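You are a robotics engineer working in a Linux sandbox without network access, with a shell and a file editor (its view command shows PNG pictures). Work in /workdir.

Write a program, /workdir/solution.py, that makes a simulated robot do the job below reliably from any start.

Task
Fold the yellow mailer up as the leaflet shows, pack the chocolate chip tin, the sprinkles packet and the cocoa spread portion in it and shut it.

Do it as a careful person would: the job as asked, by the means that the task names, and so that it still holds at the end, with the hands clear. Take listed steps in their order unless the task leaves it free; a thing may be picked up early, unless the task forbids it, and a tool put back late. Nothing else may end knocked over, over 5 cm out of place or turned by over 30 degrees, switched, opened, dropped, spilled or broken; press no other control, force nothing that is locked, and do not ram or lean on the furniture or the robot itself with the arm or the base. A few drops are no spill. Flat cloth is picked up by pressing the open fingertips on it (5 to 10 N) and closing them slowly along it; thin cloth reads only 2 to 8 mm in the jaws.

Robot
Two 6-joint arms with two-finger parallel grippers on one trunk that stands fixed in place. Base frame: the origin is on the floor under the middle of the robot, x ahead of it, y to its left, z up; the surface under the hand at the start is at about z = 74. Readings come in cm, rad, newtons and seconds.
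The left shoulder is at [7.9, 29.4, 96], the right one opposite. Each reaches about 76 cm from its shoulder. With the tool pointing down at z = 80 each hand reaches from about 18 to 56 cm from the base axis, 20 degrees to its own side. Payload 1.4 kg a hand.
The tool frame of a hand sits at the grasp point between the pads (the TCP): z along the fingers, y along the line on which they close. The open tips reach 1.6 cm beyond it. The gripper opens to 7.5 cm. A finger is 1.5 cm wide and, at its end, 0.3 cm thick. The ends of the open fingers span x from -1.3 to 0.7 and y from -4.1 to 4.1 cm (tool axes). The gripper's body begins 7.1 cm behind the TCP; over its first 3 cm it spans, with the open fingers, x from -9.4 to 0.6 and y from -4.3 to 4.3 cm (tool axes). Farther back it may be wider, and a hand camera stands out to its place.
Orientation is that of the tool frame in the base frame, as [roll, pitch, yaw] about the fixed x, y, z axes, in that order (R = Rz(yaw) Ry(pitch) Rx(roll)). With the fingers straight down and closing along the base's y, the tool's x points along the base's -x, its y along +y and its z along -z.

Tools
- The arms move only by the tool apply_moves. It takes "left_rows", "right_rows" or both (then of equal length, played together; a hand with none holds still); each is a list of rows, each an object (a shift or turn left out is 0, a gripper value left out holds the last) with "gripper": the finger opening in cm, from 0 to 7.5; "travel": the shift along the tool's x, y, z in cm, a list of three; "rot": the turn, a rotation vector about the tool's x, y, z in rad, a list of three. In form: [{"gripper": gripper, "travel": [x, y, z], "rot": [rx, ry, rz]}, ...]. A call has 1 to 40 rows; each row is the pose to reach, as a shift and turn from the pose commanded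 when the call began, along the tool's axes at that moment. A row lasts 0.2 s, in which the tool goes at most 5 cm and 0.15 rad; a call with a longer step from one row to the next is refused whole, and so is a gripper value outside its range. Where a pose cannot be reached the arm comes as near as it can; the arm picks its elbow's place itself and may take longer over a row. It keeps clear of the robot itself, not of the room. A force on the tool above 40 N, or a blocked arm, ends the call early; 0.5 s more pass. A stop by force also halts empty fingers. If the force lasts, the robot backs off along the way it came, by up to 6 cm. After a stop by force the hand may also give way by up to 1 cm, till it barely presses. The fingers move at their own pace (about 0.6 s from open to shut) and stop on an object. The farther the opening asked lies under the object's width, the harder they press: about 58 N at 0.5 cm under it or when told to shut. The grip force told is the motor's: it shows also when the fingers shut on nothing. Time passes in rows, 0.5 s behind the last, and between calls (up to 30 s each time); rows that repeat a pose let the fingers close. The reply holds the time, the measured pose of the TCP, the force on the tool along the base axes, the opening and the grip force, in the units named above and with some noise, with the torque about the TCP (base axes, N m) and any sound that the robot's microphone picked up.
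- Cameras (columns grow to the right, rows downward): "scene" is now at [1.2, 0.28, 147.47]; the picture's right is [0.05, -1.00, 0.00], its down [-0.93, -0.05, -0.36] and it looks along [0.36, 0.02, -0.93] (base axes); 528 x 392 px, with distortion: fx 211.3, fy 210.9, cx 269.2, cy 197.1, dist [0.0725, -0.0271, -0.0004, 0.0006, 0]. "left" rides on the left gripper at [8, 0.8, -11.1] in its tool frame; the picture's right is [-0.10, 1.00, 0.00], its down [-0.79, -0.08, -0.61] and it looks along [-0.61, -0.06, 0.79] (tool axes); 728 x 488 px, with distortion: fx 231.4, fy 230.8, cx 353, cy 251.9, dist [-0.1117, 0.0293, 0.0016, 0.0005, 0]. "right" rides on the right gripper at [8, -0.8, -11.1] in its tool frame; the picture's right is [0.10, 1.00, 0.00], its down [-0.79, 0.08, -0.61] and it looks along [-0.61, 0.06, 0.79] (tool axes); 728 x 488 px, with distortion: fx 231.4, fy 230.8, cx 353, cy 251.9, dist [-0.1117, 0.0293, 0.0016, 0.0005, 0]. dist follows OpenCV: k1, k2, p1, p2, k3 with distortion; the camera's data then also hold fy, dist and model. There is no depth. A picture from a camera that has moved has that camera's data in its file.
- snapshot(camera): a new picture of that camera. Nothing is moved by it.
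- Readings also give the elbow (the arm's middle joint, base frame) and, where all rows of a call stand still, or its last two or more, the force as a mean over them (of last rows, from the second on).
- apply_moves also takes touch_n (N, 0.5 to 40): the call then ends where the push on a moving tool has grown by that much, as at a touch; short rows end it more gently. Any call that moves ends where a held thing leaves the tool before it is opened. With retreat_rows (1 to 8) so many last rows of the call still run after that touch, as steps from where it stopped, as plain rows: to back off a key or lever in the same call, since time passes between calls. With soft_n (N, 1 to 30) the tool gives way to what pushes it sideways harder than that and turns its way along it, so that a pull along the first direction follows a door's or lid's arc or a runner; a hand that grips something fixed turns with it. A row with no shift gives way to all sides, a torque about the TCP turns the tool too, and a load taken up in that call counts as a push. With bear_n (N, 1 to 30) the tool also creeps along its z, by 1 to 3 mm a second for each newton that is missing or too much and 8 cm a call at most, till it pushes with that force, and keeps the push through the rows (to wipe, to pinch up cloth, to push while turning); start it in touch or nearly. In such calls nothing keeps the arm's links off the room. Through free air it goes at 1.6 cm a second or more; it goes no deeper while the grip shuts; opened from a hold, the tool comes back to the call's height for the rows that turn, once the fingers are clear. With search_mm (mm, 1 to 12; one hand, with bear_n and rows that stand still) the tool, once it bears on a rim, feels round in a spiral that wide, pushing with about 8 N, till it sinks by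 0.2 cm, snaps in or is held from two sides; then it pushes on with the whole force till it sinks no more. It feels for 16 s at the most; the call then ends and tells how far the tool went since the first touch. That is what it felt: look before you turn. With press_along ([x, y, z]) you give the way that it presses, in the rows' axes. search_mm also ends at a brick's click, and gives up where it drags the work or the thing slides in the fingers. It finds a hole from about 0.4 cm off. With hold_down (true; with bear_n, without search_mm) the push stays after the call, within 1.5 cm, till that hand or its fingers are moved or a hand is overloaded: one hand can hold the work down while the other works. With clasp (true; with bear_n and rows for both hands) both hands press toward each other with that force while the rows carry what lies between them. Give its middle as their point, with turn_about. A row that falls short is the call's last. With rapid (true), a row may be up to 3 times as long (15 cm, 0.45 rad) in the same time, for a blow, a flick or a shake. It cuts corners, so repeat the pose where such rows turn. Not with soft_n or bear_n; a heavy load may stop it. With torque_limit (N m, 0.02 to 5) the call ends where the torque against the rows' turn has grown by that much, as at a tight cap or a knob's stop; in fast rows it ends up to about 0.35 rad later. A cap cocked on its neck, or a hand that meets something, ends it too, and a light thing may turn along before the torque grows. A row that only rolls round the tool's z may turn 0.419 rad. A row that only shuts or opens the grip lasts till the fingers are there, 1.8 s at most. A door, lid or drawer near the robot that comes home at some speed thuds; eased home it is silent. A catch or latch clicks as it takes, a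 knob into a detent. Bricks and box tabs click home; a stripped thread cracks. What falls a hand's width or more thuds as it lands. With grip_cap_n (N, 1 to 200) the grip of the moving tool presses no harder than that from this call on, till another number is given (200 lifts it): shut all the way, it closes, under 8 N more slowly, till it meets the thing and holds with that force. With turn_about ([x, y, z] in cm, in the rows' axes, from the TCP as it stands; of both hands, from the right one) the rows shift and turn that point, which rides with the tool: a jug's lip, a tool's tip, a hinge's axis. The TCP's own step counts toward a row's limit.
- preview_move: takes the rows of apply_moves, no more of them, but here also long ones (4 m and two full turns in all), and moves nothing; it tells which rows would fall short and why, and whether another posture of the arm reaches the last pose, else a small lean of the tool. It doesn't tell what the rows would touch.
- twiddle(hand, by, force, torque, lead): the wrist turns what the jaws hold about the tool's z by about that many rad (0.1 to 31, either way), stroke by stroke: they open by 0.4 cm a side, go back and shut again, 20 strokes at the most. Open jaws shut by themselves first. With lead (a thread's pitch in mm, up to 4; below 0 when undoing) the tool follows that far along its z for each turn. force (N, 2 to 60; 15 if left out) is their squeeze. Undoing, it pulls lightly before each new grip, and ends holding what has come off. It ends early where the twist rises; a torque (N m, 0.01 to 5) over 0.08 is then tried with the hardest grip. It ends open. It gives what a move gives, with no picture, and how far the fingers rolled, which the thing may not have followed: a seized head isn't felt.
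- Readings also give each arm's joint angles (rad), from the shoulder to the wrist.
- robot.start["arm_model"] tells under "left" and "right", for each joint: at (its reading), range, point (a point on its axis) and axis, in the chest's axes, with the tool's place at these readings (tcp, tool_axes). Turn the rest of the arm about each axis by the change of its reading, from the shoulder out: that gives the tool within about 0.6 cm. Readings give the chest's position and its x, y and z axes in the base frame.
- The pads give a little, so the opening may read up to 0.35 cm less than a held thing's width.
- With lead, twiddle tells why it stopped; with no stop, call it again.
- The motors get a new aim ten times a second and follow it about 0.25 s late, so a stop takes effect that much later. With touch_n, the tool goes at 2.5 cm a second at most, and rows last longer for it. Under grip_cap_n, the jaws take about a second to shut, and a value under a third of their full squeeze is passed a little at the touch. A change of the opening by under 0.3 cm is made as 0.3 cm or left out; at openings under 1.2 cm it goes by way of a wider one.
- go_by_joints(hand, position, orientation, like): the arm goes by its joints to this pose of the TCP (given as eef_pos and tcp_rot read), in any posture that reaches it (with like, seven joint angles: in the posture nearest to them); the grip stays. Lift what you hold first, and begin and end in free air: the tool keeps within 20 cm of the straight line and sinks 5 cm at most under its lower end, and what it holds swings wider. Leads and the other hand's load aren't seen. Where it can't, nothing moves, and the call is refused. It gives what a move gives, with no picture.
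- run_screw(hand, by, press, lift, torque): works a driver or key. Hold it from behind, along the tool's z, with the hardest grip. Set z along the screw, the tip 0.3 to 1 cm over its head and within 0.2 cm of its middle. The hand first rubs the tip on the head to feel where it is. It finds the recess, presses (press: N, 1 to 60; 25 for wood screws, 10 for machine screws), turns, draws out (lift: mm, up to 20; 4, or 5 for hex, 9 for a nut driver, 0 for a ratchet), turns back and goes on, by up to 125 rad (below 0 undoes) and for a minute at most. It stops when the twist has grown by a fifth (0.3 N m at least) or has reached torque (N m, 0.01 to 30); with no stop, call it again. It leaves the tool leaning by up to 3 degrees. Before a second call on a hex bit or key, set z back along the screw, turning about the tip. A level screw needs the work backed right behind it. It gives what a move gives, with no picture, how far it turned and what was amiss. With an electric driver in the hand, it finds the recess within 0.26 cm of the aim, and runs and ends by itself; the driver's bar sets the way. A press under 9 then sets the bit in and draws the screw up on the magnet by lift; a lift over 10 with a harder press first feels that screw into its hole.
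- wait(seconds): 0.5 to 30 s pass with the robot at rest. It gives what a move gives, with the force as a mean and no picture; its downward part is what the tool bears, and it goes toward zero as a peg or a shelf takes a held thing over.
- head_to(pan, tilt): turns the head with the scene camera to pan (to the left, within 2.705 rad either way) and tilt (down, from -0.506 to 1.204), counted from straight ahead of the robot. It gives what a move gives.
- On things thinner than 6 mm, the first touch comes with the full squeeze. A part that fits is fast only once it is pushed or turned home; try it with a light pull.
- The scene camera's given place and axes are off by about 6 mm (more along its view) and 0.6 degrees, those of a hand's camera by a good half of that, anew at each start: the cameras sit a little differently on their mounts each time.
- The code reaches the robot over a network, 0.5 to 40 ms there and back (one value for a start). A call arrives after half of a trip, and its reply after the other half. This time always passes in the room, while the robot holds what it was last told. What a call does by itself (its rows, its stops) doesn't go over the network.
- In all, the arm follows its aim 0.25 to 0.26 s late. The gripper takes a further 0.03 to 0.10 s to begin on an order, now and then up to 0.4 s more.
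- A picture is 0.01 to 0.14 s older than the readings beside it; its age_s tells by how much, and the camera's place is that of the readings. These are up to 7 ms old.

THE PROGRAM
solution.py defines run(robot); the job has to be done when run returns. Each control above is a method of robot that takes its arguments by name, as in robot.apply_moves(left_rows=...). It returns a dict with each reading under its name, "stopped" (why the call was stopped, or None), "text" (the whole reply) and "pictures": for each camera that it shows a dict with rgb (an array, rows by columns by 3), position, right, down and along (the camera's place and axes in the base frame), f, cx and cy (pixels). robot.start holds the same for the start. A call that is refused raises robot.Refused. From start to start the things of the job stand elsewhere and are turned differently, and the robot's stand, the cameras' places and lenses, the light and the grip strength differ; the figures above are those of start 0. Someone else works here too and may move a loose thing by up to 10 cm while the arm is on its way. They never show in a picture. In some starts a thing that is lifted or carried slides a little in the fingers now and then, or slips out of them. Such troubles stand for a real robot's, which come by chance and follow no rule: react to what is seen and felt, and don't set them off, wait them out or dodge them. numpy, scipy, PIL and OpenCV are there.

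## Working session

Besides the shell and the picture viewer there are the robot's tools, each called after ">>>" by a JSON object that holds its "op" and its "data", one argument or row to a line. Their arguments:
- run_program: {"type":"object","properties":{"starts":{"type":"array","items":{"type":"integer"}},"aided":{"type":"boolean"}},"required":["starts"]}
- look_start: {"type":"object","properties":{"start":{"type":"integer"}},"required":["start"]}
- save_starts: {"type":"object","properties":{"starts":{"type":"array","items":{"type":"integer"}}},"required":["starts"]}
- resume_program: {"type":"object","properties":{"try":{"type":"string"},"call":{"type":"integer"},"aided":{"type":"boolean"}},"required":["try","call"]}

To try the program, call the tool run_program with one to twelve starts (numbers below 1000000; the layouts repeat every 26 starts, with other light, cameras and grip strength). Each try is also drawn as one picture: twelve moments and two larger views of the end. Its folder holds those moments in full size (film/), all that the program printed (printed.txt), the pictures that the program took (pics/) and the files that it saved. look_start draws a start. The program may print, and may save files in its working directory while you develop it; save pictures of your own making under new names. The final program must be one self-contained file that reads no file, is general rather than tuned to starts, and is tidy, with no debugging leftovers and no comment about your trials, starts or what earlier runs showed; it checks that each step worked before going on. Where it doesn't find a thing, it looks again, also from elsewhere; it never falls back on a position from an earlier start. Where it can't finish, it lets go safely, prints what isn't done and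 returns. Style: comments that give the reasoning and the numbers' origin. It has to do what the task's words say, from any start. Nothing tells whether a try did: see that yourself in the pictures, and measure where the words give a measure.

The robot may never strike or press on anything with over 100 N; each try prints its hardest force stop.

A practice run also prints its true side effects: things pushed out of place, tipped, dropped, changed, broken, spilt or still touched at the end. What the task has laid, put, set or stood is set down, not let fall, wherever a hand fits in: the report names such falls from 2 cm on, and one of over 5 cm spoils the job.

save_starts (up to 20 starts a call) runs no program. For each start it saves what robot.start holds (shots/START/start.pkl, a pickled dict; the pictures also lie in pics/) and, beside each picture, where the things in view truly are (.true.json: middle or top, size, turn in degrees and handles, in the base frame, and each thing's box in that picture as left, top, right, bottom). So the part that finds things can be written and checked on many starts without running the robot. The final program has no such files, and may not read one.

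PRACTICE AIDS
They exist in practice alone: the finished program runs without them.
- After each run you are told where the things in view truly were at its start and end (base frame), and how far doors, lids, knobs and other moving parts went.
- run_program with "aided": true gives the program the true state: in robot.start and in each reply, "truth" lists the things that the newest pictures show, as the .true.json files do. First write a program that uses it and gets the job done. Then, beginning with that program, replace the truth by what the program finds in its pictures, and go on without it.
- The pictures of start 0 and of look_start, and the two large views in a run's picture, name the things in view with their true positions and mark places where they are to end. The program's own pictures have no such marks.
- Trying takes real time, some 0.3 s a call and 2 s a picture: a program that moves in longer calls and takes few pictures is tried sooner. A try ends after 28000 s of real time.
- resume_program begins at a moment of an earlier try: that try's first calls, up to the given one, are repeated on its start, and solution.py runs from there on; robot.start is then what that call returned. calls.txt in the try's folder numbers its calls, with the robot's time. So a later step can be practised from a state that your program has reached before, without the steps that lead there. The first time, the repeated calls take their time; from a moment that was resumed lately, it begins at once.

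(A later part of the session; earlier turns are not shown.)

```bash
cd /workdir && cat src/e_job.py && cat dev/harness.py && cat dev/x15.py && cat dev/build.sh dev/o.sh
```

```text
# ---------------------------------------------------------------- the job
BALANCE = vec(0, 5, 0)      # about the flat blank's centre of mass
SURFACE = CARD / 2
ROLL_AT = -2.4              # where along a side wall the fingers work, clear of the lid


def pad(side, opening, up=0.0):
    """A point on one finger's pad, this far up from its tip, in tool axes."""
    return vec(0.1, side * opening / 2, 1.6 - up)


def astride_wall(mailer, u, axes):
    """Poses over the front wall as it stands by itself, and down it, a finger on each side."""
    return [Aim(mailer.on('front', vec(u, v, 0)), axes) for v in (-14, -12, -8.3)]


class Job:
    def __init__(self, robot):
        self.robot, self.tracker = robot, Tracker(robot.start)
        self.arms = Arms(robot, self.tracker)
        self.edge = None

    @property
    def mailer(self):
        return self.tracker.mailer()

    def look(self, *cameras):
        views = [self.arms.view(camera) for camera in cameras]
        self.tracker.fit(views)
        return views

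    def stand_by(self, *hands):
        self.arms.swing({hand: stand_by_aim(hand) for hand in hands})

    def find_blank(self):
        self.stand_by(*HANDS)
        view = self.arms.view('scene')
        match, centre, yaw = search_flat_blank(view)
        self.tracker.expect_pose(centre, yaw, 1.5, 3)
        self.tracker.fit([view])
        return view

    def calibrate(self):
        self.find_blank()
        for hand, side in SIDE.items():
            for aim in (Aim(vec(40, 12 * side, 88), tool_axes(180)),
                        Aim(vec(44, 8 * side, 81), tool_axes(90 * side, 35, -45 * side))):
                self.arms.swing({hand: aim}, grip={hand: OPEN})
                view = self.arms.view(hand)
                self.tracker.find_fingertips(view, self.arms.opening(hand))
                self.tracker.fit([view])
            self.stand_by(hand)
        self.edge = find_table_edge(self.look('scene')[0])[0]

    # ------------------------------------------------------------ sliding the blank
    def plan_slide(self, mailer, centre, yaw):
        """Two fingertip tracks that slide the blank as far toward a pose as the arms allow."""
        spots = np.array([(u, v, 0) for u in range(-20, 21, 2) for v in range(-10, 27, 2)], float)
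        spots = spots[np.any([(spots @ panel.normals.T <= panel.offsets - 1.2).all(1)
                              for panel in PANELS.values()], 0)] + SURFACE * EZ
        swing, begin = wrap(yaw - mailer.yaw), mailer.at(*BALANCE)
        shift = mailer.moved(centre, yaw).at(*BALANCE) - begin
        axes = {hand: tool_axes(180, 35, -45 * SIDE[hand]) for hand in HANDS}
        for share in (1, 0.7, 0.5, 0.35, 0.25, 0.15):
            if abs(swing) * share > 70:
                continue
            tracks = np.stack([begin + t * shift + (spots - BALANCE) @ turn(EZ, mailer.yaw + t * swing).T
                               for t in np.linspace(0, share, 9)], 1)
            # The leaning hand's camera stands 14 cm nearer the robot than its fingertips.
            on_table = tracks[..., 0].min(1) > max(self.edge + 2.5, 33)
            usable = {hand: np.array([ok and self.arms.room(hand, [Aim(p, axes[hand]) for p in track[::4]]) > 0.15
                                      for ok, track in zip(on_table, tracks)]) for hand in HANDS}
            # A wide pair has the leverage to turn the card against the table's friction.
            apart = tracks[:, None] - tracks[None]
            lever = np.minimum(np.linalg.norm(apart[:, :, 0], axis=-1), 26)
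            room = np.minimum(apart[..., 1].min(2), 22)
            off = np.linalg.norm((spots[:, None] + spots[None]) / 2 - BALANCE, axis=-1)
            score = np.where(np.outer(usable['left'], usable['right']) & (lever > 18) & (room > 14),
                             lever + room - 0.2 * off, 0)
            if score.any():
                pair = np.unravel_index(score.argmax(), score.shape)
                return {hand: (tracks[i], axes[hand]) for hand, i in zip(HANDS, pair)}
        raise Failed('the blank is out of reach')

    def slide(self, centre, yaw):
        """Press two shut fingertips on the card and move them with it: they grip it better than
        the table does. Each leads by half its push, to overcome the table's friction."""
        plan, press = self.plan_slide(self.mailer, centre, yaw), 6.0
        self.arms.swing({hand: Aim(track[0] + 4 * EZ, axes) for hand, (track, axes) in plan.items()},
                        grip=dict.fromkeys(HANDS, SHUT))
        paths = {}
        for hand, (track, axes) in plan.items():
            way = unit(np.gradient(track, axis=0))
            lead, track = 0.5 * way, np.r_[track[:1], track[1:] + 0.5 * way[1:]]
            paths[hand] = ([Aim(track[0] + 0.5 * EZ, axes), Aim(track[0], axes, force=-press * EZ)]
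                           + [Aim(p, axes, force=press * (d - EZ)) for p, d in zip(track[1:], lead[1:])]
                           + [Aim(track[-1], axes, force=-press * EZ), Aim(track[-1], axes),
                              Aim(track[-1] + 3 * EZ, axes)])
        self.arms.move(paths, rest=0)

    def bring_blank(self, centre, yaw, within=(1.0, 3.0), twist=5):
        """Slide the flat blank to a pose, turning it near the table's edge, away from the leaflet."""
        for _ in range(10):
            mailer = self.mailer
            swing = wrap(yaw - mailer.yaw)
            if (abs(mailer.centre[:2] - centre[:2]) < within).all() and abs(swing) < twist:
                return
            hub = vec(max(self.edge + 12, 41), centre[1], 0)
            if abs(swing) > 25:
                far = np.linalg.norm((mailer.at(*BALANCE) - hub)[:2]) > 8
                step = mailer.yaw + (0 if far else swing - 10 * np.sign(swing))
                self.slide(hub - turn(EZ, step) @ BALANCE, step)
            else:
                self.slide(centre, yaw)
            self.find_blank()
        raise Failed('the blank would not slide into place')

    # ------------------------------------------------------------ carrying
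    def wall_grip(self, hand, mailer, u, flip, slant=0):
        """The pose that holds the standing front wall from above. Where an upright hand cannot
        reach, it leans and bends the wall with it. None if it cannot reach at all."""
        for lean in (0, 5, -5, 10, -10, 15, -15, 20, -20):
            bent = mailer.bent({'front': 90 + lean})
            along, down, _ = bent.frames['front'][1].T
            aim = Aim(bent.on('front', vec(u, -8.3, 0)),
                      np.array([flip * along, np.cross(down, flip * along), down]).T @ turn(EY, -slant))
            if self.arms.room(hand, [aim] + astride_wall(mailer, u, aim.axes)) > 0.1:
                return aim
        return None

    def take_wall(self, hand, u, flip, slant=0):
        grip = self.wall_grip(hand, self.mailer, u, flip, slant)
        self.arms.swing({hand: astride_wall(self.mailer, u, grip.axes)[0]}, grip={hand: 5.0})
        self.look(hand)
        grip = self.wall_grip(hand, self.mailer, u, flip, slant) or grip
        self.arms.move({hand: astride_wall(self.mailer, u, grip.axes)[1:]}, rest=1)
        self.arms.move({hand: grip}, rest=3, grip={hand: SHUT})

    def leave_wall(self, hand, u):
        path = astride_wall(self.mailer, u, self.arms.aim[hand].axes)[::-1]
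        self.arms.move({hand: path[0]}, rest=2, grip={hand: 5.0})
        self.arms.move({hand: path[1:]}, step=2.5, rest=1)

    def carry(self, centre, yaw, sense):
        """Take the blank by its front wall to a pose, turning in this sense, with as many new
        grips as the wrist needs."""
        hand = 'left'
        for _ in range(5):
            mailer = self.mailer
            swing = (sense * (yaw - mailer.yaw) + 40) % 360 - 40
            swing *= sense
            begin = mailer.at(*BALANCE)
            shift = mailer.moved(centre, yaw).at(*BALANCE) - begin
            if abs(swing) < 3 and np.linalg.norm(mailer.centre[:2] - centre[:2]) < 0.7:
                return
            poses = [mailer.moved(begin + t * shift - turn(EZ, mailer.yaw + t * swing) @ BALANCE,
                                  mailer.yaw + t * swing) for t in np.linspace(0, 1, 19)]
            options = []
            for u in (0, -5, 5):
                for flip in (1, -1):
                    path = [self.wall_grip(hand, pose, u, flip) for pose in poses] + [None]
                    options.append((path.index(None), u, flip))
            count, u, flip = max(options, key=lambda option: option[0])
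            if count < 2:
                raise Failed('the front wall is out of reach')
            self.take_wall(hand, u, flip)
            path = [self.wall_grip(hand, pose, u, flip) for pose in poses[:count]]
            path = [aim for aim in path if aim]
            self.arms.move({hand: [aim.shifted(0.6 * EZ) for aim in path] + path[-1:]}, rest=1)
            self.arms.settle(hand)
            self.tracker.expect_pose(poses[count - 1].centre, poses[count - 1].yaw, 0.7, 2)
            self.leave_wall(hand, u)
            self.look(hand, 'scene')
        raise Failed('the blank could not be carried into place')

    # ------------------------------------------------------------ folding
    def hold_down(self, hand, u, v, press=12.0):
        """Pin the card with one fingertip, the hand leaning out of the other one's way. The jaws
        stay a little open, because shut tips catch the card between them."""
        axes = tool_axes(180, 42, -90 * SIDE[hand])
        aim = Aim(self.mailer.at(u, v, SURFACE), axes, pad(-np.sign(axes[2, 1]), 0.7))
        self.arms.swing({hand: aim.shifted(4 * EZ)}, grip={hand: 0.7})
        self.arms.move({hand: [aim.shifted(0.5 * EZ), aim.pushing(-press * EZ)]}, step=1)

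    def let_go(self, hand, up=5.0):
        aim = self.arms.aim[hand]
        self.arms.move({hand: [aim.pushing((0, 0, 0)), aim.shifted(up * EZ)]}, rest=0)

    def fork(self, point, ahead, tilt, up=0.0, force=(0, 0, 0)):
        """The open right hand, pointing `ahead`, with its near finger's pad at a point."""
        axes = tool_axes(ahead - 90, tilt, ahead)
        return Aim(point, axes, pad(-np.sign(axes[:, 1] @ heading(ahead)), OPEN, up), force)

    def fork_under(self, edge, ahead):
        """Bring the near fingertip down just outside an edge that overhangs the table. The hand
        leans 20 degrees, which is all that the robot's plate allows at the nearest table."""
        back = -0.5 * heading(ahead)
        self.arms.swing({'right': self.fork(edge(self.mailer) + 7 * EZ, ahead, 20, 1.2)},
                        grip={'right': OPEN})
        self.look('right')
        point = edge(self.mailer) + back
        self.arms.move({'right': [self.fork(point + z * EZ, ahead, 20, 1.2) for z in (2, 0)]}, step=1)
        self.arms.settle('right')
        self.look('right')

    def fold_front(self):
        """Card springs back by almost half, so the wall is bent to 141 degrees, where its ears
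        meet the side walls, and held there for 10 s; it then rests nearly upright."""
        u, ahead = 5, self.mailer.yaw + 90
        self.hold_down('left', -2.5, 2.2, 15)
        self.fork_under(lambda mailer: mailer.on('front', vec(u, -11.5, 0)), ahead)
        mailer = self.mailer

        def at(angle, radius, tilt, up):
            bent = mailer.bent({'front': angle})
            # A fresh crease takes 2 N; pressing toward the crease keeps the edge on the pad.
            force = vec(0, 2.5 * (angle < 60), np.interp(angle, [0, 20, 60], [0, 2, 1]))
            return self.fork(bent.on('front', vec(u, -5.6 - radius, 0)), ahead, tilt, up,
                             bent.frames['front'][1] @ force)

        self.arms.move({'right': [at(angle, 5.5, 20, 1.2) for angle in (0, 8, 16, 28, 40, 55)]
                        + [at(70, 4.8, 25, 0.3)] + [at(a, 4.6, 30, 0) for a in (90, 110, 130, 145, 156)]},
                       step=1)
        self.robot.wait(seconds=10)
        back = [at(angle, 4.6, 30, 0).pushing((0, 0, 0)) for angle in (115, 90, 68)]
        self.arms.move({'right': back + [back[-1].shifted(7 * EZ)]}, rest=0)
        self.let_go('left', 9)
        self.tracker.expect_angle('front', 83, 8)
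        self.tracker.loosen(0.3, 1)

    def fold_back(self):
        """The lid and the back wall are lifted as one by the flap's end. The near fingertip slides
        down to the wall once the lid leans away far enough to pass under the far finger."""
        u, ahead = 2, self.mailer.yaw - 90
        self.hold_down('left', 18.5, 1.5, 13)
        self.fork_under(lambda mailer: mailer.on('flap', vec(u, 28.08, 0)), ahead)
        mailer = self.mailer

        def at(angle, v, tilt, up=0.0):
            # The lid's and the flap's creases bend a little, but do not break.
            bent = mailer.bent({'back': angle, 'flap': min(0.2 * angle, 4) * (v > 24),
                                'lid': min(0.7 * angle, 13) * np.clip((v - 11.6) / 10, 0, 1)})
            panel = 'flap' if v > 22.57 else 'lid' if v > 11.6 else 'back'
            return self.fork(bent.on(panel, vec(u, v, 0)), ahead, tilt, up)

        self.arms.move({'right': [at(a, 27.4, 20 + a / 3, 1.2) for a in (0, 2, 4, 8, 12, 18, 24, 32, 40, 50, 60)]
                        + [at(75, 26, 48), at(90, 25.5, 56), at(105, 25, 62), at(118, 24.5, 65),
                           at(125, 20, 65), at(132, 14, 60), at(138, 10.5, 52), at(147, 10.5, 48), at(159, 10.5, 45)]},
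                       step=1.2)
        self.robot.wait(seconds=10)
        back = at(120, 10.5, 45)
        self.arms.move({'right': [back, back.shifted(4 * EZ - 14 * heading(ahead))]}, step=2, rest=0)
        self.let_go('left', 9)
        self.tracker.expect_angle('back', 84, 8)
        self.tracker.expect_angle('lid', 1, 3)
        self.tracker.loosen(0.3, 1)

    def hold_wall(self, hand):
        """Grip the front wall near this hand's end, the camera outward."""
        self.take_wall(hand, -5 * SIDE[hand], -SIDE[hand], 36)

    def fold_ear(self, hand, ear, most=150, hold=3):
        """Sweep the shut fingertips round the ear's crease. They point at its outer face, and the
        hand stays out from under the lid's wing."""
        s, mailer = -SIDE[hand], self.mailer
        name, front = (ear, s), ear == 'front ear'

        def at(angle, u=13.0, off=0.0):
            camera, tilt, toward, gap = (np.interp(angle, [0, 60, 150], values) for values in (
                ([180] * 3, [40, 40, 32], [45, 75, 80], [0.4, 0.4, 0.5]) if front else
                ([125, 112, 108], [45, 50, 50], [85, 75, 60], [1.0, 0.5, 0.3])))
            place = mailer.bent({name: angle}).on(name, vec(s * u, -8.8 if front else 8.8, -gap - off))
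            ahead = mailer.yaw + 90
            return Aim(place, tool_axes(ahead + s * camera, tilt, ahead + s * toward))

        now = mailer.angles[name]
        self.arms.swing({hand: at(now, 18, 1)}, grip={hand: SHUT})
        self.arms.move({hand: [at(now, 13, 1)] + [at(a) for a in np.linspace(now, most, 12)]}, step=1)
        self.robot.wait(seconds=hold)
        self.arms.move({hand: [at(a) for a in (130, 110, 90, 70)] + [at(70, 13, 5)]}, rest=0)
        self.tracker.expect_angle(name, 82, 10)

    def press_ears(self, hand):
        """A crease stays anywhere within about 10 degrees of its rest, and the ear of a wall that
        leans out stands too high for the other side's rim. So the open fingers bear on both ears
        of this side and close, which draws both walls upright and pins the box."""
        s, mailer = -SIDE[hand], self.mailer
        ahead = mailer.yaw + 90

        def at(t, up=0.0, force=0.0):
            bent = mailer.bent({name: (1 - t) * mailer.angles[name] + t * 92 for name in ('front', 'back')})
            # The back wall is the one that strays, so its finger goes a little deeper.
            far = bent.on(('back ear', s), vec(s * 12.95, 10.45, 0))
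            near = bent.on(('front ear', s), vec(s * 12.95, -10.7, 0))
            axes = tool_axes(ahead - 90 * s, 62, ahead + 90 * s)
            axes = turn(heading(mailer.yaw), np.degrees(np.arcsin(unit(far - near)[2]))) @ axes
            return (Aim((far + near) / 2 + up * EZ, axes, vec(0.6, 0, 0.3), -force * EZ),
                    np.linalg.norm(far - near) - 0.4)

        aim, opening = at(0, 3.5)
        self.arms.swing({hand: aim}, grip={hand: opening})
        aims, openings = zip(at(0, 0.5), *(at(t, 0, 5 + 3 * t) for t in np.linspace(0, 1, 7)))
        self.arms.move({hand: list(aims)}, step=0.7, grip={hand: openings})
        self.tracker.expect_angle('front', 88, 3)
        self.tracker.expect_angle('back', 87, 5)

    def press_rim(self, hand, v, force):
        """Bear down on a side wall. The shut fingers lie across its top, so the aim may be a
        centimetre off."""
        s, mailer = -SIDE[hand], self.mailer
        ahead = mailer.yaw + 90
        aim = Aim(mailer.at(s * 9.15, v, 6.15), tool_axes(ahead - 115 * s, 55, ahead + 65 * s),
                  vec(0.6, 0, 1.1))
        self.arms.swing({hand: aim.shifted(3 * EZ)}, grip={hand: SHUT})
        self.arms.move({hand: [aim.shifted(0.4 * EZ), aim.pushing(-force * EZ)]}, step=1)

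    def side_axes(self, hand, tilt):
        """The fingers close across a side wall, lean away from the lid, and point inward by `tilt`."""
        ahead = self.mailer.yaw + 90
        return tool_axes(ahead + 180, tilt, ahead - 90 * SIDE[hand]) @ turn(EY, -25)

    def raise_side(self, hand):
        """The other hand lifts the front wall, so that the fingertips get under the flat side."""
        s, mailer, holder = -SIDE[hand], self.mailer, OTHER[hand]
        axes, hold = self.side_axes(hand, 50), self.arms.aim[holder]

        def at(u, z):
            return Aim(mailer.at(s * u, ROLL_AT, z), axes)

        self.arms.swing({hand: at(24, 3)}, grip={hand: SHUT})
        self.arms.move({holder: hold.shifted(4 * EZ + 0.5 * heading(mailer.yaw + 90))}, step=1)
        self.arms.move({hand: [at(23, 0.7), at(20.3, 0.7), at(20.3, 2)]}, step=1, rest=0)
        self.arms.move({holder: hold, hand: at(20, 2.2)}, step=1, rest=0)

    def roll_side(self, hand):
        """The upper finger stands the side up and pushes its inner wall over, while the lower one
        comes to lie against the outer wall; then both close on the fold."""
        s, mailer = -SIDE[hand], self.mailer
        axes = self.side_axes(hand, 50)
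        upper = np.sign(axes[2, 1])

        def bent(outer, roll):
            return mailer.bent({('outer', s): outer, ('rim', s): 0.4 * roll, ('inner', s): 0.6 * roll})

        path = []
        for outer, roll in [(a, 0) for a in range(20, 91, 10)] + [(90, a) for a in range(15, 76, 15)]:
            opening = np.interp(outer, [50, 90], [0, 6.2])
            gap = np.interp(outer + roll, [0, 40, 60, 105], [1.5, 0.5, 0.3, 0.15])
            path.append((Aim(bent(outer, roll).on(('inner', s), vec(s * 20.2, ROLL_AT, -gap)), axes,
                             pad(upper, opening)), opening))
        for roll in (90, 105, 120, 135, 150, 160):
            shape, up = bent(90, roll), np.interp(roll, [120, 160], [0, 1])
            inner = shape.on(('inner', s), vec(s * (20.2 - up), ROLL_AT, -SURFACE))
            outer = shape.on(('outer', s), vec(s * (11.5 + up), ROLL_AT, -SURFACE))
            opening = np.linalg.norm(inner - outer)
            tilt = np.degrees(np.arcsin((inner - outer)[2] / opening))
            path.append((Aim((inner + outer) / 2, self.side_axes(hand, tilt)), opening))
        aims, openings = zip(*path)
        self.arms.move({hand: list(aims)}, step=1, grip={hand: openings})
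        for name, angle in (('outer', 90), ('rim', 75), ('inner', 100)):
            self.tracker.expect_angle((name, s), angle, 2)

    def seat_tabs(self, hand):
        """The tabs are a push fit. Rolling the pinched double wall outward about its top shears
        the inner wall down by a millimetre or two. True if both tabs were heard to click."""
        s, mailer, depth = -SIDE[hand], self.mailer, 3.3

        def at(roll, force):
            axes = self.side_axes(hand, -roll)
            inward = -np.sign(axes[:, 1] @ mailer.axes[:, 0] * s)
            half = (0.6 * cosd(roll) + depth * sind(roll)) / 2
            return Aim(mailer.at(s * 9.65, ROLL_AT, 6.05) + axes @ turn(EY, 25) @ vec(0, inward * half, depth),
                       axes, force=-force * EZ)

        wanted = self.arms.clicks + 2
        for _ in range(3):
            self.arms.move({hand: at(7, 0)}, rest=0)
            self.arms.set_grip(hand, SHUT)
            for roll in (16, 22):
                if self.arms.clicks < wanted:
                    self.arms.move({hand: at(roll, 12)}, step=0.3, rest=3)
            self.arms.move({hand: self.arms.actual(hand).pushing(-2 * EZ)}, rest=0)
            self.arms.set_grip(hand, 3.0)
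            if self.arms.clicks >= wanted:
                break
        return self.arms.clicks >= wanted


# ---- dev harness
import pickle,base64,builtins,traceback,time
np.set_printoptions(precision=2,suppress=True,linewidth=200)
_f=open('out.txt','w',buffering=1)
def print(*a,**k): builtins.print(*a,file=_f,**k)
SH={'right front ear':('front ear',1),'left front ear':('front ear',-1),'right back ear':('back ear',1),'left back ear':('back ear',-1),'front wall':'front','back wall':'back','right outer wall':('outer',1),'left outer wall':('outer',-1),'right wall top':('rim',1),'left wall top':('rim',-1),'right inner wall':('inner',1),'left inner wall':('inner',-1),'lid':'lid','tuck flap':'flap','right lid wing':('wing',1),'left lid wing':('wing',-1)}
def sn(k): return k if isinstance(k,str) else {'front ear':'fe','back ear':'be','outer':'o','rim':'t','inner':'i','wing':'w'}[k[0]]+'-+'[k[1]>0]
WATCH=True
class Spy:
    def __init__(s,robot): s._r=robot; s.start=robot.start; s.n=0; s.log=[]; s.Refused=robot.Refused; s.ang={}; s.fresh=set(); s.pose=None; s.items={}; s.note(robot.start); s.job=None; s.last=robot.start
    def note(s,r):
        if r.get('truth'): s.fresh=set()
        for t in r.get('truth') or []:
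            if t['name']=='yellow mailer': s.pose=(t['centre'],t['yaw'],t['tilt'])
            elif t['name'][14:] in SH and 'now' in t: s.ang[SH[t['name'][14:]]]=t['now']; s.fresh.add(SH[t['name'][14:]])
            elif 'centre' in t: s.items[t['name']]=t
    def __getattr__(s,name):
        def call(**k):
            old=s.pose; r=getattr(s._r,name)(**k); s.n+=1; s.note(r)
            if WATCH and old and (np.hypot(*(np.array(old[0])-s.pose[0])[:2])>.45 or abs(old[1]-s.pose[1])>2):
                fr=[f.name for f in traceback.extract_stack()[:-1] if f.name not in('g','play','run','trial','<module>')][-3:]; print('   moved',s.n,fr,s.pose)
            extra=[l for l in r.get('text','').split('\n') if l and not l.startswith(('t:','left_','right_','left j','right j','chest','head'))]
            if name in('apply_moves','go_by_joints') and (extra or r['stopped']): print('   !',s.n,r['stopped'],extra)
            if name=='apply_moves' and s.job:
                A=s.job.arms; A.reply=r; B=[body(s.job.tracker.kin[h],h,A.actual(h).p,A.actual(h).axes,A.opening(h)) for h in HANDS]; g=gap(*B)
                if g[0]<1.5: print('   hands close',s.n,float(g[0]),*g[1:])
            if name=='snapshot' and s.job:
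                T=s.job.tracker; c=k['camera']; A=s.job.arms
                s.log.append(dict(n=s.n,camera=c,joints=None if c=='scene' else (A.joints(c),A.aim[c].force),x=T.x.copy(),cov=T.cov.copy(),ang=dict(s.ang),fresh=set(s.fresh),pose=s.pose,items=dict(s.items),hands={h:(A.actual(h).p,A.actual(h).axes,A.opening(h)) for h in HANDS}))
            if 't' in r: s.last=r
            return r
        return call
    def say(s,*a):
        print(f"#{s.n} t{s.last['t']:.0f}",*a,'|',s.pose,' '.join(f"{sn(k)}={v:.0f}"+('' if k in s.fresh else '?') for k,v in s.ang.items() if abs(v)>1.5))
def keep(job,label):
    r=job.robot; st=dict(n=r.n,tracker={k:v for k,v in job.tracker.__dict__.items() if k!='kin'},kin={h:job.tracker.kin[h].__dict__ for h in HANDS},
        arms={k:v for k,v in job.arms.__dict__.items() if k not in('robot','tracker','reply','aim')},aim={h:a.__dict__ for h,a in job.arms.aim.items()},
        job={k:v for k,v in job.__dict__.items() if k not in('robot','tracker','arms') and not callable(v)},spy=(r.ang,r.pose,r.items))
    pickle.dump(st,open(f'state_{r.n}.pkl','wb')); r.say('KEEP',label)
def begin(robot):
    r=Spy(robot)
    if not RESUME: job=Job(r); r.job=job; return job
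    st=pickle.loads(base64.b64decode(RESUME)); r.n=st['n']; r.ang,r.pose,r.items=st['spy']; r.note(robot.start)
    def mk(c,d): o=c.__new__(c); o.__dict__.update(d); return o
    T=mk(Tracker,st['tracker']); T.kin={h:mk(Kinematics,d) for h,d in st['kin'].items()}
    A=mk(Arms,st['arms']); A.robot,A.tracker,A.reply=r,T,robot.start; A.aim={h:mk(Aim,d) for h,d in st['aim'].items()}
    job=mk(Job,st['job']); job.robot,job.tracker,job.arms=r,T,A; r.job=job; return job
def use_truth(job,pose=False):
    r=job.robot
    for k in r.fresh: job.tracker.expect_angle(k,r.ang[k],.5)
    if pose: job.tracker.expect_pose(r.pose[0],r.pose[1],.5,1)
def est(job,*a):
    m=job.tracker.mailer(); job.robot.say(*a,'est',m.centre[:2],round(wrap(m.yaw),1),' '.join(f"{sn(k)}={v:.0f}" for k,v in m.angles.items() if abs(v)>2.5))
def tipat(job,h):
    m=job.tracker.mailer(); a=job.arms.actual(h)
    return f"{h[0]} uvz {(a.tip-m.centre)@m.axes} err {a.tip-job.arms.aim[h].tip} F {np.round(job.arms.reply[h+'_wrist_force']).astype(int)} w {job.arms.opening(h)}"
def trace(job,*names):
    for n in names:
        def mk(f,n):
            def g(*a,**k):
                x=f(*a,**k); est(job,n,*[y for y in a if isinstance(y,(str,int))]); return x
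            return g
        setattr(job,n,mk(getattr(job,n),n))
def run(robot):
    job=begin(robot)
    try: trial(job)
    except Exception: print('\n'.join(l for l in traceback.format_exc().split('\n')[-14:] if '~~' not in l and '^^' not in l))
    job.robot.say('end'); pickle.dump(job.robot.log,open('log.pkl','wb'))
def latched(T,s):
    for n in('outer','rim','inner'): T.expect_angle((n,s),90,.5)
    for n in('front ear','back ear'): T.expect_angle((n,s),90,.5)
def verbose(job,hand):
    A,r=job.arms,job.robot; s=-SIDE[hand]; mv=A.move
    def move(*a,**k):
        mv(*a,**k); print(' ',r.n,tipat(job,hand),'g',A.reply[hand+'_grasp_force'],'t',r.ang['rim',s],'phi',round(r.ang['rim',s]+r.ang['inner',s],1),'o',r.ang['outer',s],'front',r.ang['front'],r.pose,'tilt',round(np.degrees(np.arcsin(A.actual(hand).axes[2,1])),1))
    A.move=move
def trial(job):
    A,T,r=job.arms,job.tracker,job.robot
    trace(job,'hold_wall','leave_wall','raise_side','roll_side','seat_tabs','fold_ear','press_rim')
    for ear in('front ear','back ear'): T.expect_angle((ear,1),66,8)
    job.hold_wall('left')
    for ear in('front ear','back ear'): job.fold_ear('right',ear,158); T.loosen(.3,1); job.look('right')
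    est(job); keep(job,'refolded')
    job.raise_side('right'); T.loosen(.3,1); job.look('left'); est(job); job.roll_side('right'); A.view('right'); keep(job,'rolled')
    if r.ang['outer',1]<80: return
    verbose(job,'right')
    print(job.seat_tabs('right')); del A.move; A.view('right'); job.let_go('right',7); latched(T,1)
    job.stand_by('right'); job.leave_wall('left',-5); job.stand_by('left'); T.loosen(.5,3); job.look('scene'); est(job); keep(job,'sides')
#!/bin/sh
# dev/build.sh dev/xN.py [RUNPREFIX CALL]
cd /workdir; cat src/*.py dev/body.py dev/harness.py $1 > solution.py
if [ -n "$2" ]; then echo "RESUME='$(base64 -w0 runs/$2*/state_$3.pkl)'" >> solution.py; else echo "RESUME=None" >> solution.py; fi
python3 -c "import ast;ast.parse(open('solution.py').read())"
#!/bin/sh
cd /workdir; for d in $(ls -d runs/* | tail -${1:-1}); do echo "== $d"; cat $d/out.txt; done
```

```bash
cd /workdir && sed -n 138,200p src/a_geometry.py && cat src/b_vision.py
```

```text
def lay_out_blank():
    """For each panel: its parent, a point of its crease, the way it sticks out, its outline."""
    def both(half):
        return half + [(-u, v) for u, v in half[::-1]]

    panels = {
        'floor': (None, (0, 0), (0, 1), both([(9.57, -5.6), (9.57, 5.6)])),
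        'front': ('floor', (0, -5.6), (0, -1), both([(9.35, -11.5), (9.35, -5.6)])),
        'back': ('floor', (0, 5.6), (0, 1), both([(9.35, 5.6), (9.35, 11.6)])),
        'lid': ('back', (0, 11.6), (0, 1), both([(8.75, 11.6), (8.75, 22.57)])),
        'flap': ('lid', (0, 22.57), (0, 1),
                 both([(8.17, 22.57), (8.17, 26.2), (7.6, 27.5), (6.3, 28.08)])),
    }
    ear = [(9.35, 5.8), (13.9, 5.8), (14.3, 6.2), (14.3, 9.83), (11.93, 11.23), (9.35, 11.42)]
    wing = [(8.75, 11.75), (10, 12.05), (11, 12.67), (12, 13.67), (13, 15), (13.77, 16.4),
            (13.77, 20.27), (8.75, 22)]
    for s in (1, -1):
        for name, parent, outline in (
                ('front ear', 'front', [(u, -v) for u, v in ear]),
                ('back ear', 'back', ear),
                ('wing', 'lid', wing),
                ('outer', 'floor', [(9.57, -5.63), (15.6, -5.63), (15.6, 5.63), (9.57, 5.63)]),
                ('rim', ('outer', s), [(15.6, -5.33), (16.05, -5.33), (16.05, 5.33), (15.6, 5.33)]),
                ('inner', ('rim', s),
                 [(16.05, -5.33), (21.8, -5.08), (21.8, 5.08), (16.05, 5.33)])):
            panels[name, s] = (parent, (s * outline[0][0], 0), (s, 0),
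                               [(s * u, v) for u, v in outline])
    return panels


class Panel:
    def __init__(self, parent, crease, out, outline):
        self.parent = parent
        self.crease, self.out = vec(*crease, 0), vec(*out, 0)
        self.axis = np.cross(self.out, EZ)      # a positive angle folds the panel up
        corners = np.c_[np.array(outline, float), np.zeros(len(outline))]
        if np.cross(corners[1] - corners[0], corners[2] - corners[1])[2] < 0:
            corners = corners[::-1]
        self.corners = corners
        self.sides = np.roll(corners, -1, 0) - corners
        self.normals = unit(np.cross(self.sides, EZ))
        self.offsets = (self.normals * corners).sum(1)


PANELS = {name: Panel(*spec) for name, spec in lay_out_blank().items()}
HINGES = list(PANELS)[1:]


def lineage(name):
    """The hinges that move a panel."""
    return [] if name == 'floor' else lineage(PANELS[name].parent) + [name]


class Mailer:
    """The blank at a place, with its creases at given angles."""

    def __init__(self, centre, axes, angles):
        self.centre, self.axes, self.angles = centre, axes, angles
        self.yaw = bearing(axes[:, 0])
        self.frames = {'floor': (centre, axes)}
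        for name in HINGES:


# ---------------------------------------------------------------- pictures
class View:
    """A picture with its lens and the best guess of the camera's pose."""

    def __init__(self, camera, picture, joints=None):
        self.camera, self.joints, self.rgb = camera, joints, picture['rgb']
        self.told = (np.array(picture['position'], float),
                     np.array([picture['right'], picture['down'], picture['along']]).T)
        self.eye, self.axes = self.told
        self.focal = vec(picture['f'], picture.get('fy', picture['f']))
        self.middle = vec(picture['cx'], picture['cy'])
        self.dist = np.array(picture.get('dist', [0] * 5), float)
        self.size = self.rgb.shape[1::-1]
        smooth = cv2.GaussianBlur(self.rgb.astype(np.float32), (0, 0), 0.7)
        red, green, blue = smooth.transpose(2, 0, 1)
        self.light = smooth.max(2)
        # The card reads 0.6 to 0.9 in any light, the wooden top 0.15 to 0.35, grey things 0.
        self.yellow = (np.minimum(red, 1.15 * green) - blue) / (red + 10)

    def project(self, points):
        local = (np.asarray(points, float) - self.eye) @ self.axes
        xy = local[..., :2] / np.maximum(local[..., 2:], 0.05)
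        x, y = xy[..., 0], xy[..., 1]
        k1, k2, p1, p2, k3 = self.dist
        r = np.minimum(x * x + y * y, 4.5)      # the lens model holds only inside the picture
        radial = 1 + k1 * r + k2 * r * r + k3 * r ** 3
        bent = np.stack([x * radial + 2 * p1 * x * y + p2 * (r + 2 * x * x),
                         y * radial + p1 * (r + 2 * y * y) + 2 * p2 * x * y], -1)
        return bent * self.focal + self.middle

    def sees(self, points, border=2):
        pixels = self.project(points)
        ahead = (points - self.eye) @ self.axes[:, 2] > 3
        return ahead & ((pixels >= border) & (pixels < np.array(self.size) - border)).all(-1)

    @staticmethod
    def read(image, pixels):
        return map_coordinates(image, [pixels[..., 1], pixels[..., 0]], order=1, cval=0.0)

    def from_above(self, image, xs, ys, z=TABLE):
        """The picture laid out on a level plane, rows along x; and where it is in view."""
        grid = np.stack(np.meshgrid(xs, ys, [z], indexing='ij'), -1)[:, :, 0]
        pixels = self.project(grid).astype(np.float32)
        return cv2.remap(image, pixels[..., 0], pixels[..., 1], cv2.INTER_LINEAR), self.sees(grid)


def sample_edges():
    """Points every 0.5 cm along the panels' edges, as (panel, point, direction)."""
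    owners, points, ways = [], [], []
    for i, (name, panel) in enumerate(PANELS.items()):
        for corner, side in zip(panel.corners, panel.sides):
            length = np.linalg.norm(side)
            if length < 1:
                continue
            for t in np.linspace(0.3, length - 0.3, int(2 * length)) / length:
                point = corner + t * side
                if name == 'front' and abs(point[0]) < 1.5 and point[1] < -11:
                    continue        # the thumb notch
                owners.append(i)
                points.append(point)
                ways.append(side / length)
    return np.array(owners), np.array(points), np.array(ways)


EDGE_OWNER, EDGE_POINT, EDGE_WAY = sample_edges()
MOVES = np.array([[hinge in lineage(name) for hinge in HINGES] for name in PANELS])
DARK = 75       # brightness under which a pixel is taken for a gripper, which may hide anything


class Tracker:
    """One Kalman filter over the mailer's pose, its crease angles, and the errors of the cameras
    and arms. Fitting the mailer's edges in a hand picture thus also tells where that hand truly is.
    """
    POSE, ANGLES, HEAD = slice(0, 6), slice(6, 22), slice(22, 28)
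    SIZE = 76
    # Links give way under load, in rad per N m (fitted to pictures of a pressing hand).
    FLEX = vec(0.65, 0.65, 0.65, 5.7, 5.7, 5.7) / 1000
    MIDDLE = vec(40, 0, TABLE)

    def __init__(self, start):
        self.kin = {hand: Kinematics(start, hand) for hand in HANDS}
        self.x, spread = np.zeros(self.SIZE), np.zeros(self.SIZE)
        self.x[2] = TABLE + CARD / 2
        spread[self.POSE], spread[self.ANGLES] = [3, 3, 0.03, 0.002, 0.002, 0.1], 0.002
        spread[self.HEAD] = [0.6, 0.6, 1.0] + [0.01] * 3
        self.parts, self.lens, self.last_joints = {}, {}, {}
        for hand, first in zip(HANDS, (28, 52)):
            # Joint zeros, the arm's foot, the camera's mount, and the rest, which varies with posture.
            part = {key: slice(first + 6 * i, first + 6 * i + 6)
                    for i, key in enumerate(('joints', 'foot', 'mount', 'local'))}
            spread[part['joints']] = np.radians([1, 1, 1.5, 2.5, 2, 2.5])
            spread[part['foot']] = [0.8] * 3 + [0.01] * 3
            spread[part['mount']] = [0.3] * 3 + [0.006] * 3
            spread[part['local']] = [0.15] * 3 + [0.005] * 3
            self.parts[hand] = part
            p = np.array(start[hand + '_eef_pos'])
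            rot = Rotation.from_euler('xyz', start[hand + '_tcp_rot']).as_matrix()
            eye, axes = View(hand, start['pictures'][hand]).told
            self.lens[hand] = ((eye - p) @ rot, rot.T @ axes)
        self.spread = spread
        self.cov = np.diag(spread ** 2)
        # The fingertips are known to be only some millimetres off over the table.
        for hand, side in zip(HANDS, (1, -1)):
            kin = self.kin[hand]
            q, _ = kin.solve(vec(42, 10 * side, 80), np.diag([-1.0, 1, -1]))
            self.update(self.tool(hand, q)[2][:3], kin.pose(q)[0] - self.tool(hand, q)[0], 0.4)

    def update(self, jac, error, sigma):
        gain = self.cov @ jac.T @ np.linalg.inv(jac @ self.cov @ jac.T + sigma ** 2 * np.eye(len(jac)))
        self.x = self.x + gain @ error
        self.cov = self.cov - gain @ jac @ self.cov

    def assume(self, index, value, sigma):
        self.x[index] = value
        self.cov[index, :] = self.cov[:, index] = 0
        self.cov[index, index] = sigma ** 2

    def expect_pose(self, centre, yaw, shift, swing):
        for index, value, sigma in ((0, centre[0], shift), (1, centre[1], shift),
                                    (5, np.radians(yaw), np.radians(swing))):
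            self.assume(index, value, sigma)

    def expect_angle(self, name, angle, sigma):
        self.assume(6 + HINGES.index(name), np.radians(angle), np.radians(sigma))

    def loosen(self, shift, swing, bend=0.0):
        """The mailer has been touched and may have moved by about this much."""
        self.cov[[0, 1, 5], [0, 1, 5]] += vec(shift, shift, np.radians(swing)) ** 2
        self.cov[range(6, 22), range(6, 22)] += np.radians(bend) ** 2

    def doubt(self, name):
        index = 6 + HINGES.index(name)
        return np.degrees(np.sqrt(self.cov[index, index]))

    def mailer(self):
        x = self.x
        return Mailer(x[:3].copy(), rotv(vec(x[3], x[4], 0)) @ rotv(vec(0, 0, x[5])),
                      dict(zip(HINGES, np.degrees(x[self.ANGLES]))))

    def sag(self, hand, q, force):
        """How far the links bend under the gripper's weight (10 N) and its push on the world."""
        p, rot, points, axes = self.kin[hand].chain(q)
        moments = np.cross(p - 8 * rot[:, 2] - points, -10 * EZ) - np.cross(p - points, force)
        return self.FLEX * (moments * axes).sum(1) / 100

    def tool(self, hand, q, force=np.zeros(3)):
        """The true TCP and tool axes at these readings, and how they shift and turn with the state."""
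        part = self.parts[hand]
        foot, local = self.x[part['foot']], self.x[part['local']]
        p, rot, jac = self.kin[hand].jacobian(q + self.x[part['joints']] + self.sag(hand, q, force))
        twist = np.zeros((6, self.SIZE))
        twist[:, part['joints']] = jac
        twist[:, part['foot']] = twist[:, part['local']] = np.eye(6)
        twist[:3, part['foot'].start + 3:part['foot'].stop] = np.cross(np.eye(3), p - self.MIDDLE).T
        return (p + foot[:3] + np.cross(foot[3:], p - self.MIDDLE) + local[:3],
                rotv(foot[3:] + local[3:]) @ rot, twist)

    def joints_for(self, hand, p, rot, force=np.zeros(3)):
        """The readings at which the tool truly has this pose, and the room to the joints' limits."""
        part = self.parts[hand]
        foot, local = self.x[part['foot']], self.x[part['local']]
        q, room = self.kin[hand].solve(p - foot[:3] - np.cross(foot[3:], p - self.MIDDLE) - local[:3],
                                       rotv(-foot[3:] - local[3:]) @ rot)
        return q - self.x[part['joints']] - self.sag(hand, q, force), room

    def place(self, view):
        """Give a view its best pose; returns how that shifts and turns with the state."""
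        if view.camera == 'scene':
            eye, axes = view.told
            error, twist = self.x[self.HEAD], np.zeros((6, self.SIZE))
            view.eye, view.axes = eye + axes @ error[:3], axes @ rotv(error[3:])
            twist[:, self.HEAD] = np.kron(np.eye(2), axes)
            return twist
        p, rot, twist = self.tool(view.camera, *view.joints)
        (eye, axes), mount = self.lens[view.camera], self.parts[view.camera]['mount']
        view.eye = p + rot @ (eye + self.x[mount][:3])
        view.axes = rot @ rotv(self.x[mount][3:]) @ axes
        twist[:3] += np.cross(twist[3:].T, view.eye - p).T
        twist[:, mount] = np.kron(np.eye(2), rot)
        return twist

    def new_posture(self, hand, q):
        """The posture's own error is forgotten over about a radian of joint travel."""
        keep = np.exp(-np.linalg.norm(q - self.last_joints.get(hand, q)))
        self.last_joints[hand], part = q, self.parts[hand]['local']
        self.x[part] *= keep
        self.cov[part, :] *= keep
        self.cov[:, part] *= keep
        self.cov[part, part] += np.diag((1 - keep ** 2) * self.spread[part] ** 2)

    def find_fingertips(self, view, opening):
        """The fingertips ride with the camera, so their place in the picture shows its mount."""
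        hand, found = view.camera, 0
        for side in (1, -1):
            twist = self.place(view)
            p, rot, tool_twist = self.tool(hand, *view.joints)
            tip = p + rot @ vec(0.6, side * (opening / 2 + 0.2), 1.6)
            pixel = view.project(tip)
            x, y = np.round(pixel).astype(int) - 18
            patch = cv2.resize(view.light[y:y + 36, x:x + 36], None, fx=4, fy=4)
            bright, dark = np.median(patch[:16]), np.percentile(patch[100:], 10)
            _, labels = cv2.connectedComponents((patch < (bright + dark) / 2).astype(np.uint8))
            rows, columns = np.nonzero(labels == np.bincount(labels[-1])[1:].argmax() + 1
                                       if labels[-1].any() else labels < 0)
            if bright < dark + 70 or not len(rows) or not 8 < rows.min() < 120:
                continue
            if np.ptp(columns[rows < rows.min() + 16]) > 44:
                continue        # something dark lies right behind the tip
            seen = vec(columns[rows < rows.min() + 8].mean() + 0.5, rows.min()) / 4 - 0.5 + (x, y)
            slope = (view.project(tip + 0.01 * np.eye(3)) - pixel).T / 0.01
            motion = (tool_twist[:3] + np.cross(tool_twist[3:].T, tip - p).T
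                      - twist[:3] - np.cross(twist[3:].T, tip - view.eye).T)
            self.update(slope @ motion, seen - pixel, 0.7)
            found += 1
        return found == 2

    def edge_errors(self, view, mailer, cov, widest):
        """How far the picture's card edges lie from the model's, in pixels across the edge."""
        twist = self.place(view)
        rots = np.array([mailer.frames[name][1] for name in PANELS])[EDGE_OWNER]
        origins = np.array([mailer.frames[name][0] for name in PANELS])[EDGE_OWNER]
        points = origins + np.einsum('nij,nj->ni', rots, EDGE_POINT)
        keep = np.nonzero(view.sees(points))[0]
        points, rots, owner = points[keep], rots[keep], EDGE_OWNER[keep]
        ways = np.einsum('nij,nj->ni', rots, EDGE_WAY[keep])
        across = unit(np.cross(ways, points - view.eye))
        across *= np.sign((across * np.cross(ways, rots[:, :, 2])).sum(1))[:, None]
        pixel_size = np.linalg.norm(points - view.eye, axis=1) / view.focal[0]
        step = across * pixel_size[:, None]
        inside, _ = mailer.trace(view.eye, points - 1.5 * step)
        outside = np.maximum(mailer.trace(view.eye, points + 1.5 * step)[0],
                             mailer.trace(view.eye, points + 4 * step)[0])
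        keep = (inside == owner) & (outside < 0)
        points, rots, owner, ways, step, pixel_size = (
            a[keep] for a in (points, rots, owner, ways, step, pixel_size))

        pixels = view.project(points)
        slope = np.stack([view.project(points + 0.01 * e) - pixels for e in np.eye(3)], -1) / 0.01
        along = np.einsum('nij,nj->ni', slope, ways)
        normal = unit(along[:, ::-1] * [-1, 1])
        normal *= np.sign(np.einsum('ni,nij,nj->n', normal, slope, step))[:, None]
        pull = np.einsum('ni,nij->nj', normal, slope)
        jac = -np.c_[pull, np.cross(points - view.eye, pull)] @ twist
        jac[:, self.POSE] = np.c_[pull, np.cross(points - mailer.centre, pull)]
        for i, name in enumerate(HINGES):
            panel = PANELS[name]
            lever = np.cross(points - mailer.on(name, panel.crease), pull)
            jac[:, 6 + i] = MOVES[owner, i] * (lever @ (mailer.frames[name][1] @ panel.axis))

        reach = np.clip(2.5 * np.sqrt(((jac @ cov) * jac).sum(1)) + 2, 3, widest)
        offsets = np.arange(-widest - 2, widest + 2.1, 0.5)
        line = pixels[:, None] + offsets[:, None] * normal[:, None]
        yellow, light = view.read(view.yellow, line), view.read(view.light, line)
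        drop = yellow[:, :-4] - yellow[:, 4:]
        lit = light[:, 8:] > DARK
        drop = drop[:, 2:-2] * (lit & (yellow[:, :-8] > 0.45) & (yellow[:, 8:] < 0.5))
        offsets = offsets[4:-4]
        score = drop * np.exp(-(offsets / reach[:, None]) ** 2) * (abs(offsets) <= reach[:, None])
        best, each = np.clip(score.argmax(1), 1, len(offsets) - 2), np.arange(len(points))
        before, peak, after = (drop[each, best + k] for k in (-1, 0, 1))
        error = offsets[best] + 0.5 * np.clip(
            0.5 * (before - after) / np.minimum(before - 2 * peak + after, -1e-6), -1, 1)
        error -= CARD / 2 * abs((pull * rots[:, :, 2]).sum(1))
        good = (peak > 0.1) & (score.max(1) > 0)
        # Half a pixel of noise and half a millimetre of model error.
        sigma = np.hypot(0.5, 0.05 / pixel_size)
        return jac[good], error[good], sigma[good], reach[good], owner[good]

    def fit(self, views):
        """Fit the state to the card's edges, searching ever closer to them."""
        prior, knowledge, cov = self.x.copy(), np.linalg.inv(self.cov), self.cov
        for share, widest in ((1, 36), (0.4, 24), (0.15, 16), (0.05, 10), (0.01, 6), (0, 4), (0, 4)):
            mailer = self.mailer()
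            found = [self.edge_errors(view, mailer, share * self.cov + cov * (share < 1), widest)
                     for view in views]
            jac, error, sigma, reach, owner = (np.concatenate(a) for a in zip(*found))
            step, scale = np.zeros(self.SIZE), np.maximum(sigma, reach / 4)
            for _ in range(8):
                # Neighbouring points err alike, so about five count as one.
                weight = 0.2 / (scale ** 2 + (error - jac @ step) ** 2)
                info = knowledge + (jac.T * weight) @ jac
                step = np.linalg.solve(info, jac.T @ (weight * error) + knowledge @ (prior - self.x))
            self.x, cov = self.x + step, np.linalg.inv(info)
        self.cov = (cov + cov.T) / 2
        for view in views:
            self.place(view)
        return int((abs(error - jac @ step) < 2 * scale).sum())


def card_evidence(view):
    """+1 where the picture is yellow, -1 where it is something else, 0 where it is dark."""
    return np.clip((view.yellow - 0.45) * 10, -1.0 * (view.light > DARK), 1)


def search_flat_blank(view):
    """Centre, yaw and match (1: all yellow) of the flat blank, by trying every place and turn."""
    cell = 0.5
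    xs, ys = np.arange(-10, 115, cell), np.arange(-75, 75, cell)
    evidence, seen = view.from_above(card_evidence(view).astype(np.float32), xs, ys)
    evidence, half, best = evidence * seen, int(30 / cell), (-1, None, None)
    for yaw in range(-180, 180, 4):
        shape = np.zeros((2 * half + 1, 2 * half + 1), np.float32)
        for panel in PANELS.values():
            corners = (panel.corners @ turn(EZ, yaw).T)[:, 1::-1] / cell + half
            cv2.fillConvexPoly(shape, np.round(corners * 16).astype(np.int32), 1, shift=4)
        match = cv2.matchTemplate(evidence, shape, cv2.TM_CCORR) / shape.sum()
        i, j = np.unravel_index(match.argmax(), match.shape)
        if match[i, j] > best[0]:
            best = (match[i, j], vec(xs[i + half], ys[j + half]), yaw)
    return best


def find_table_edge(view):
    """The near edge as (x at y = 0, slope): the line where dim floor gives way to bright wood."""
    xs, ys = np.arange(15, 52, 0.2), np.arange(-40, 40.1, 1.0)
    colour, seen = view.from_above(view.rgb.astype(np.float32), xs, ys)
    light, warm = colour.max(2), colour[..., 0] - colour[..., 2]
    rise = np.clip(light[6:] - light[:-6], 0, 120) * (warm[6:] > 12) * (warm[6:] < 110) * seen[:-6]
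    rise = cv2.blur(rise.astype(np.float32), (1, 3))
    best = (0, None, None)
    for slope in np.arange(-0.15, 0.151, 0.005):
        rows = np.arange(len(rise))[:, None] + slope * ys / 0.2
        score = map_coordinates(rise, [rows, np.indices(rows.shape)[1]], order=1).mean(1)
        if score.max() > best[0]:
            best = (score.max(), xs[score.argmax() + 3], slope)
    return best[1:] if best[0] > 20 else None
```

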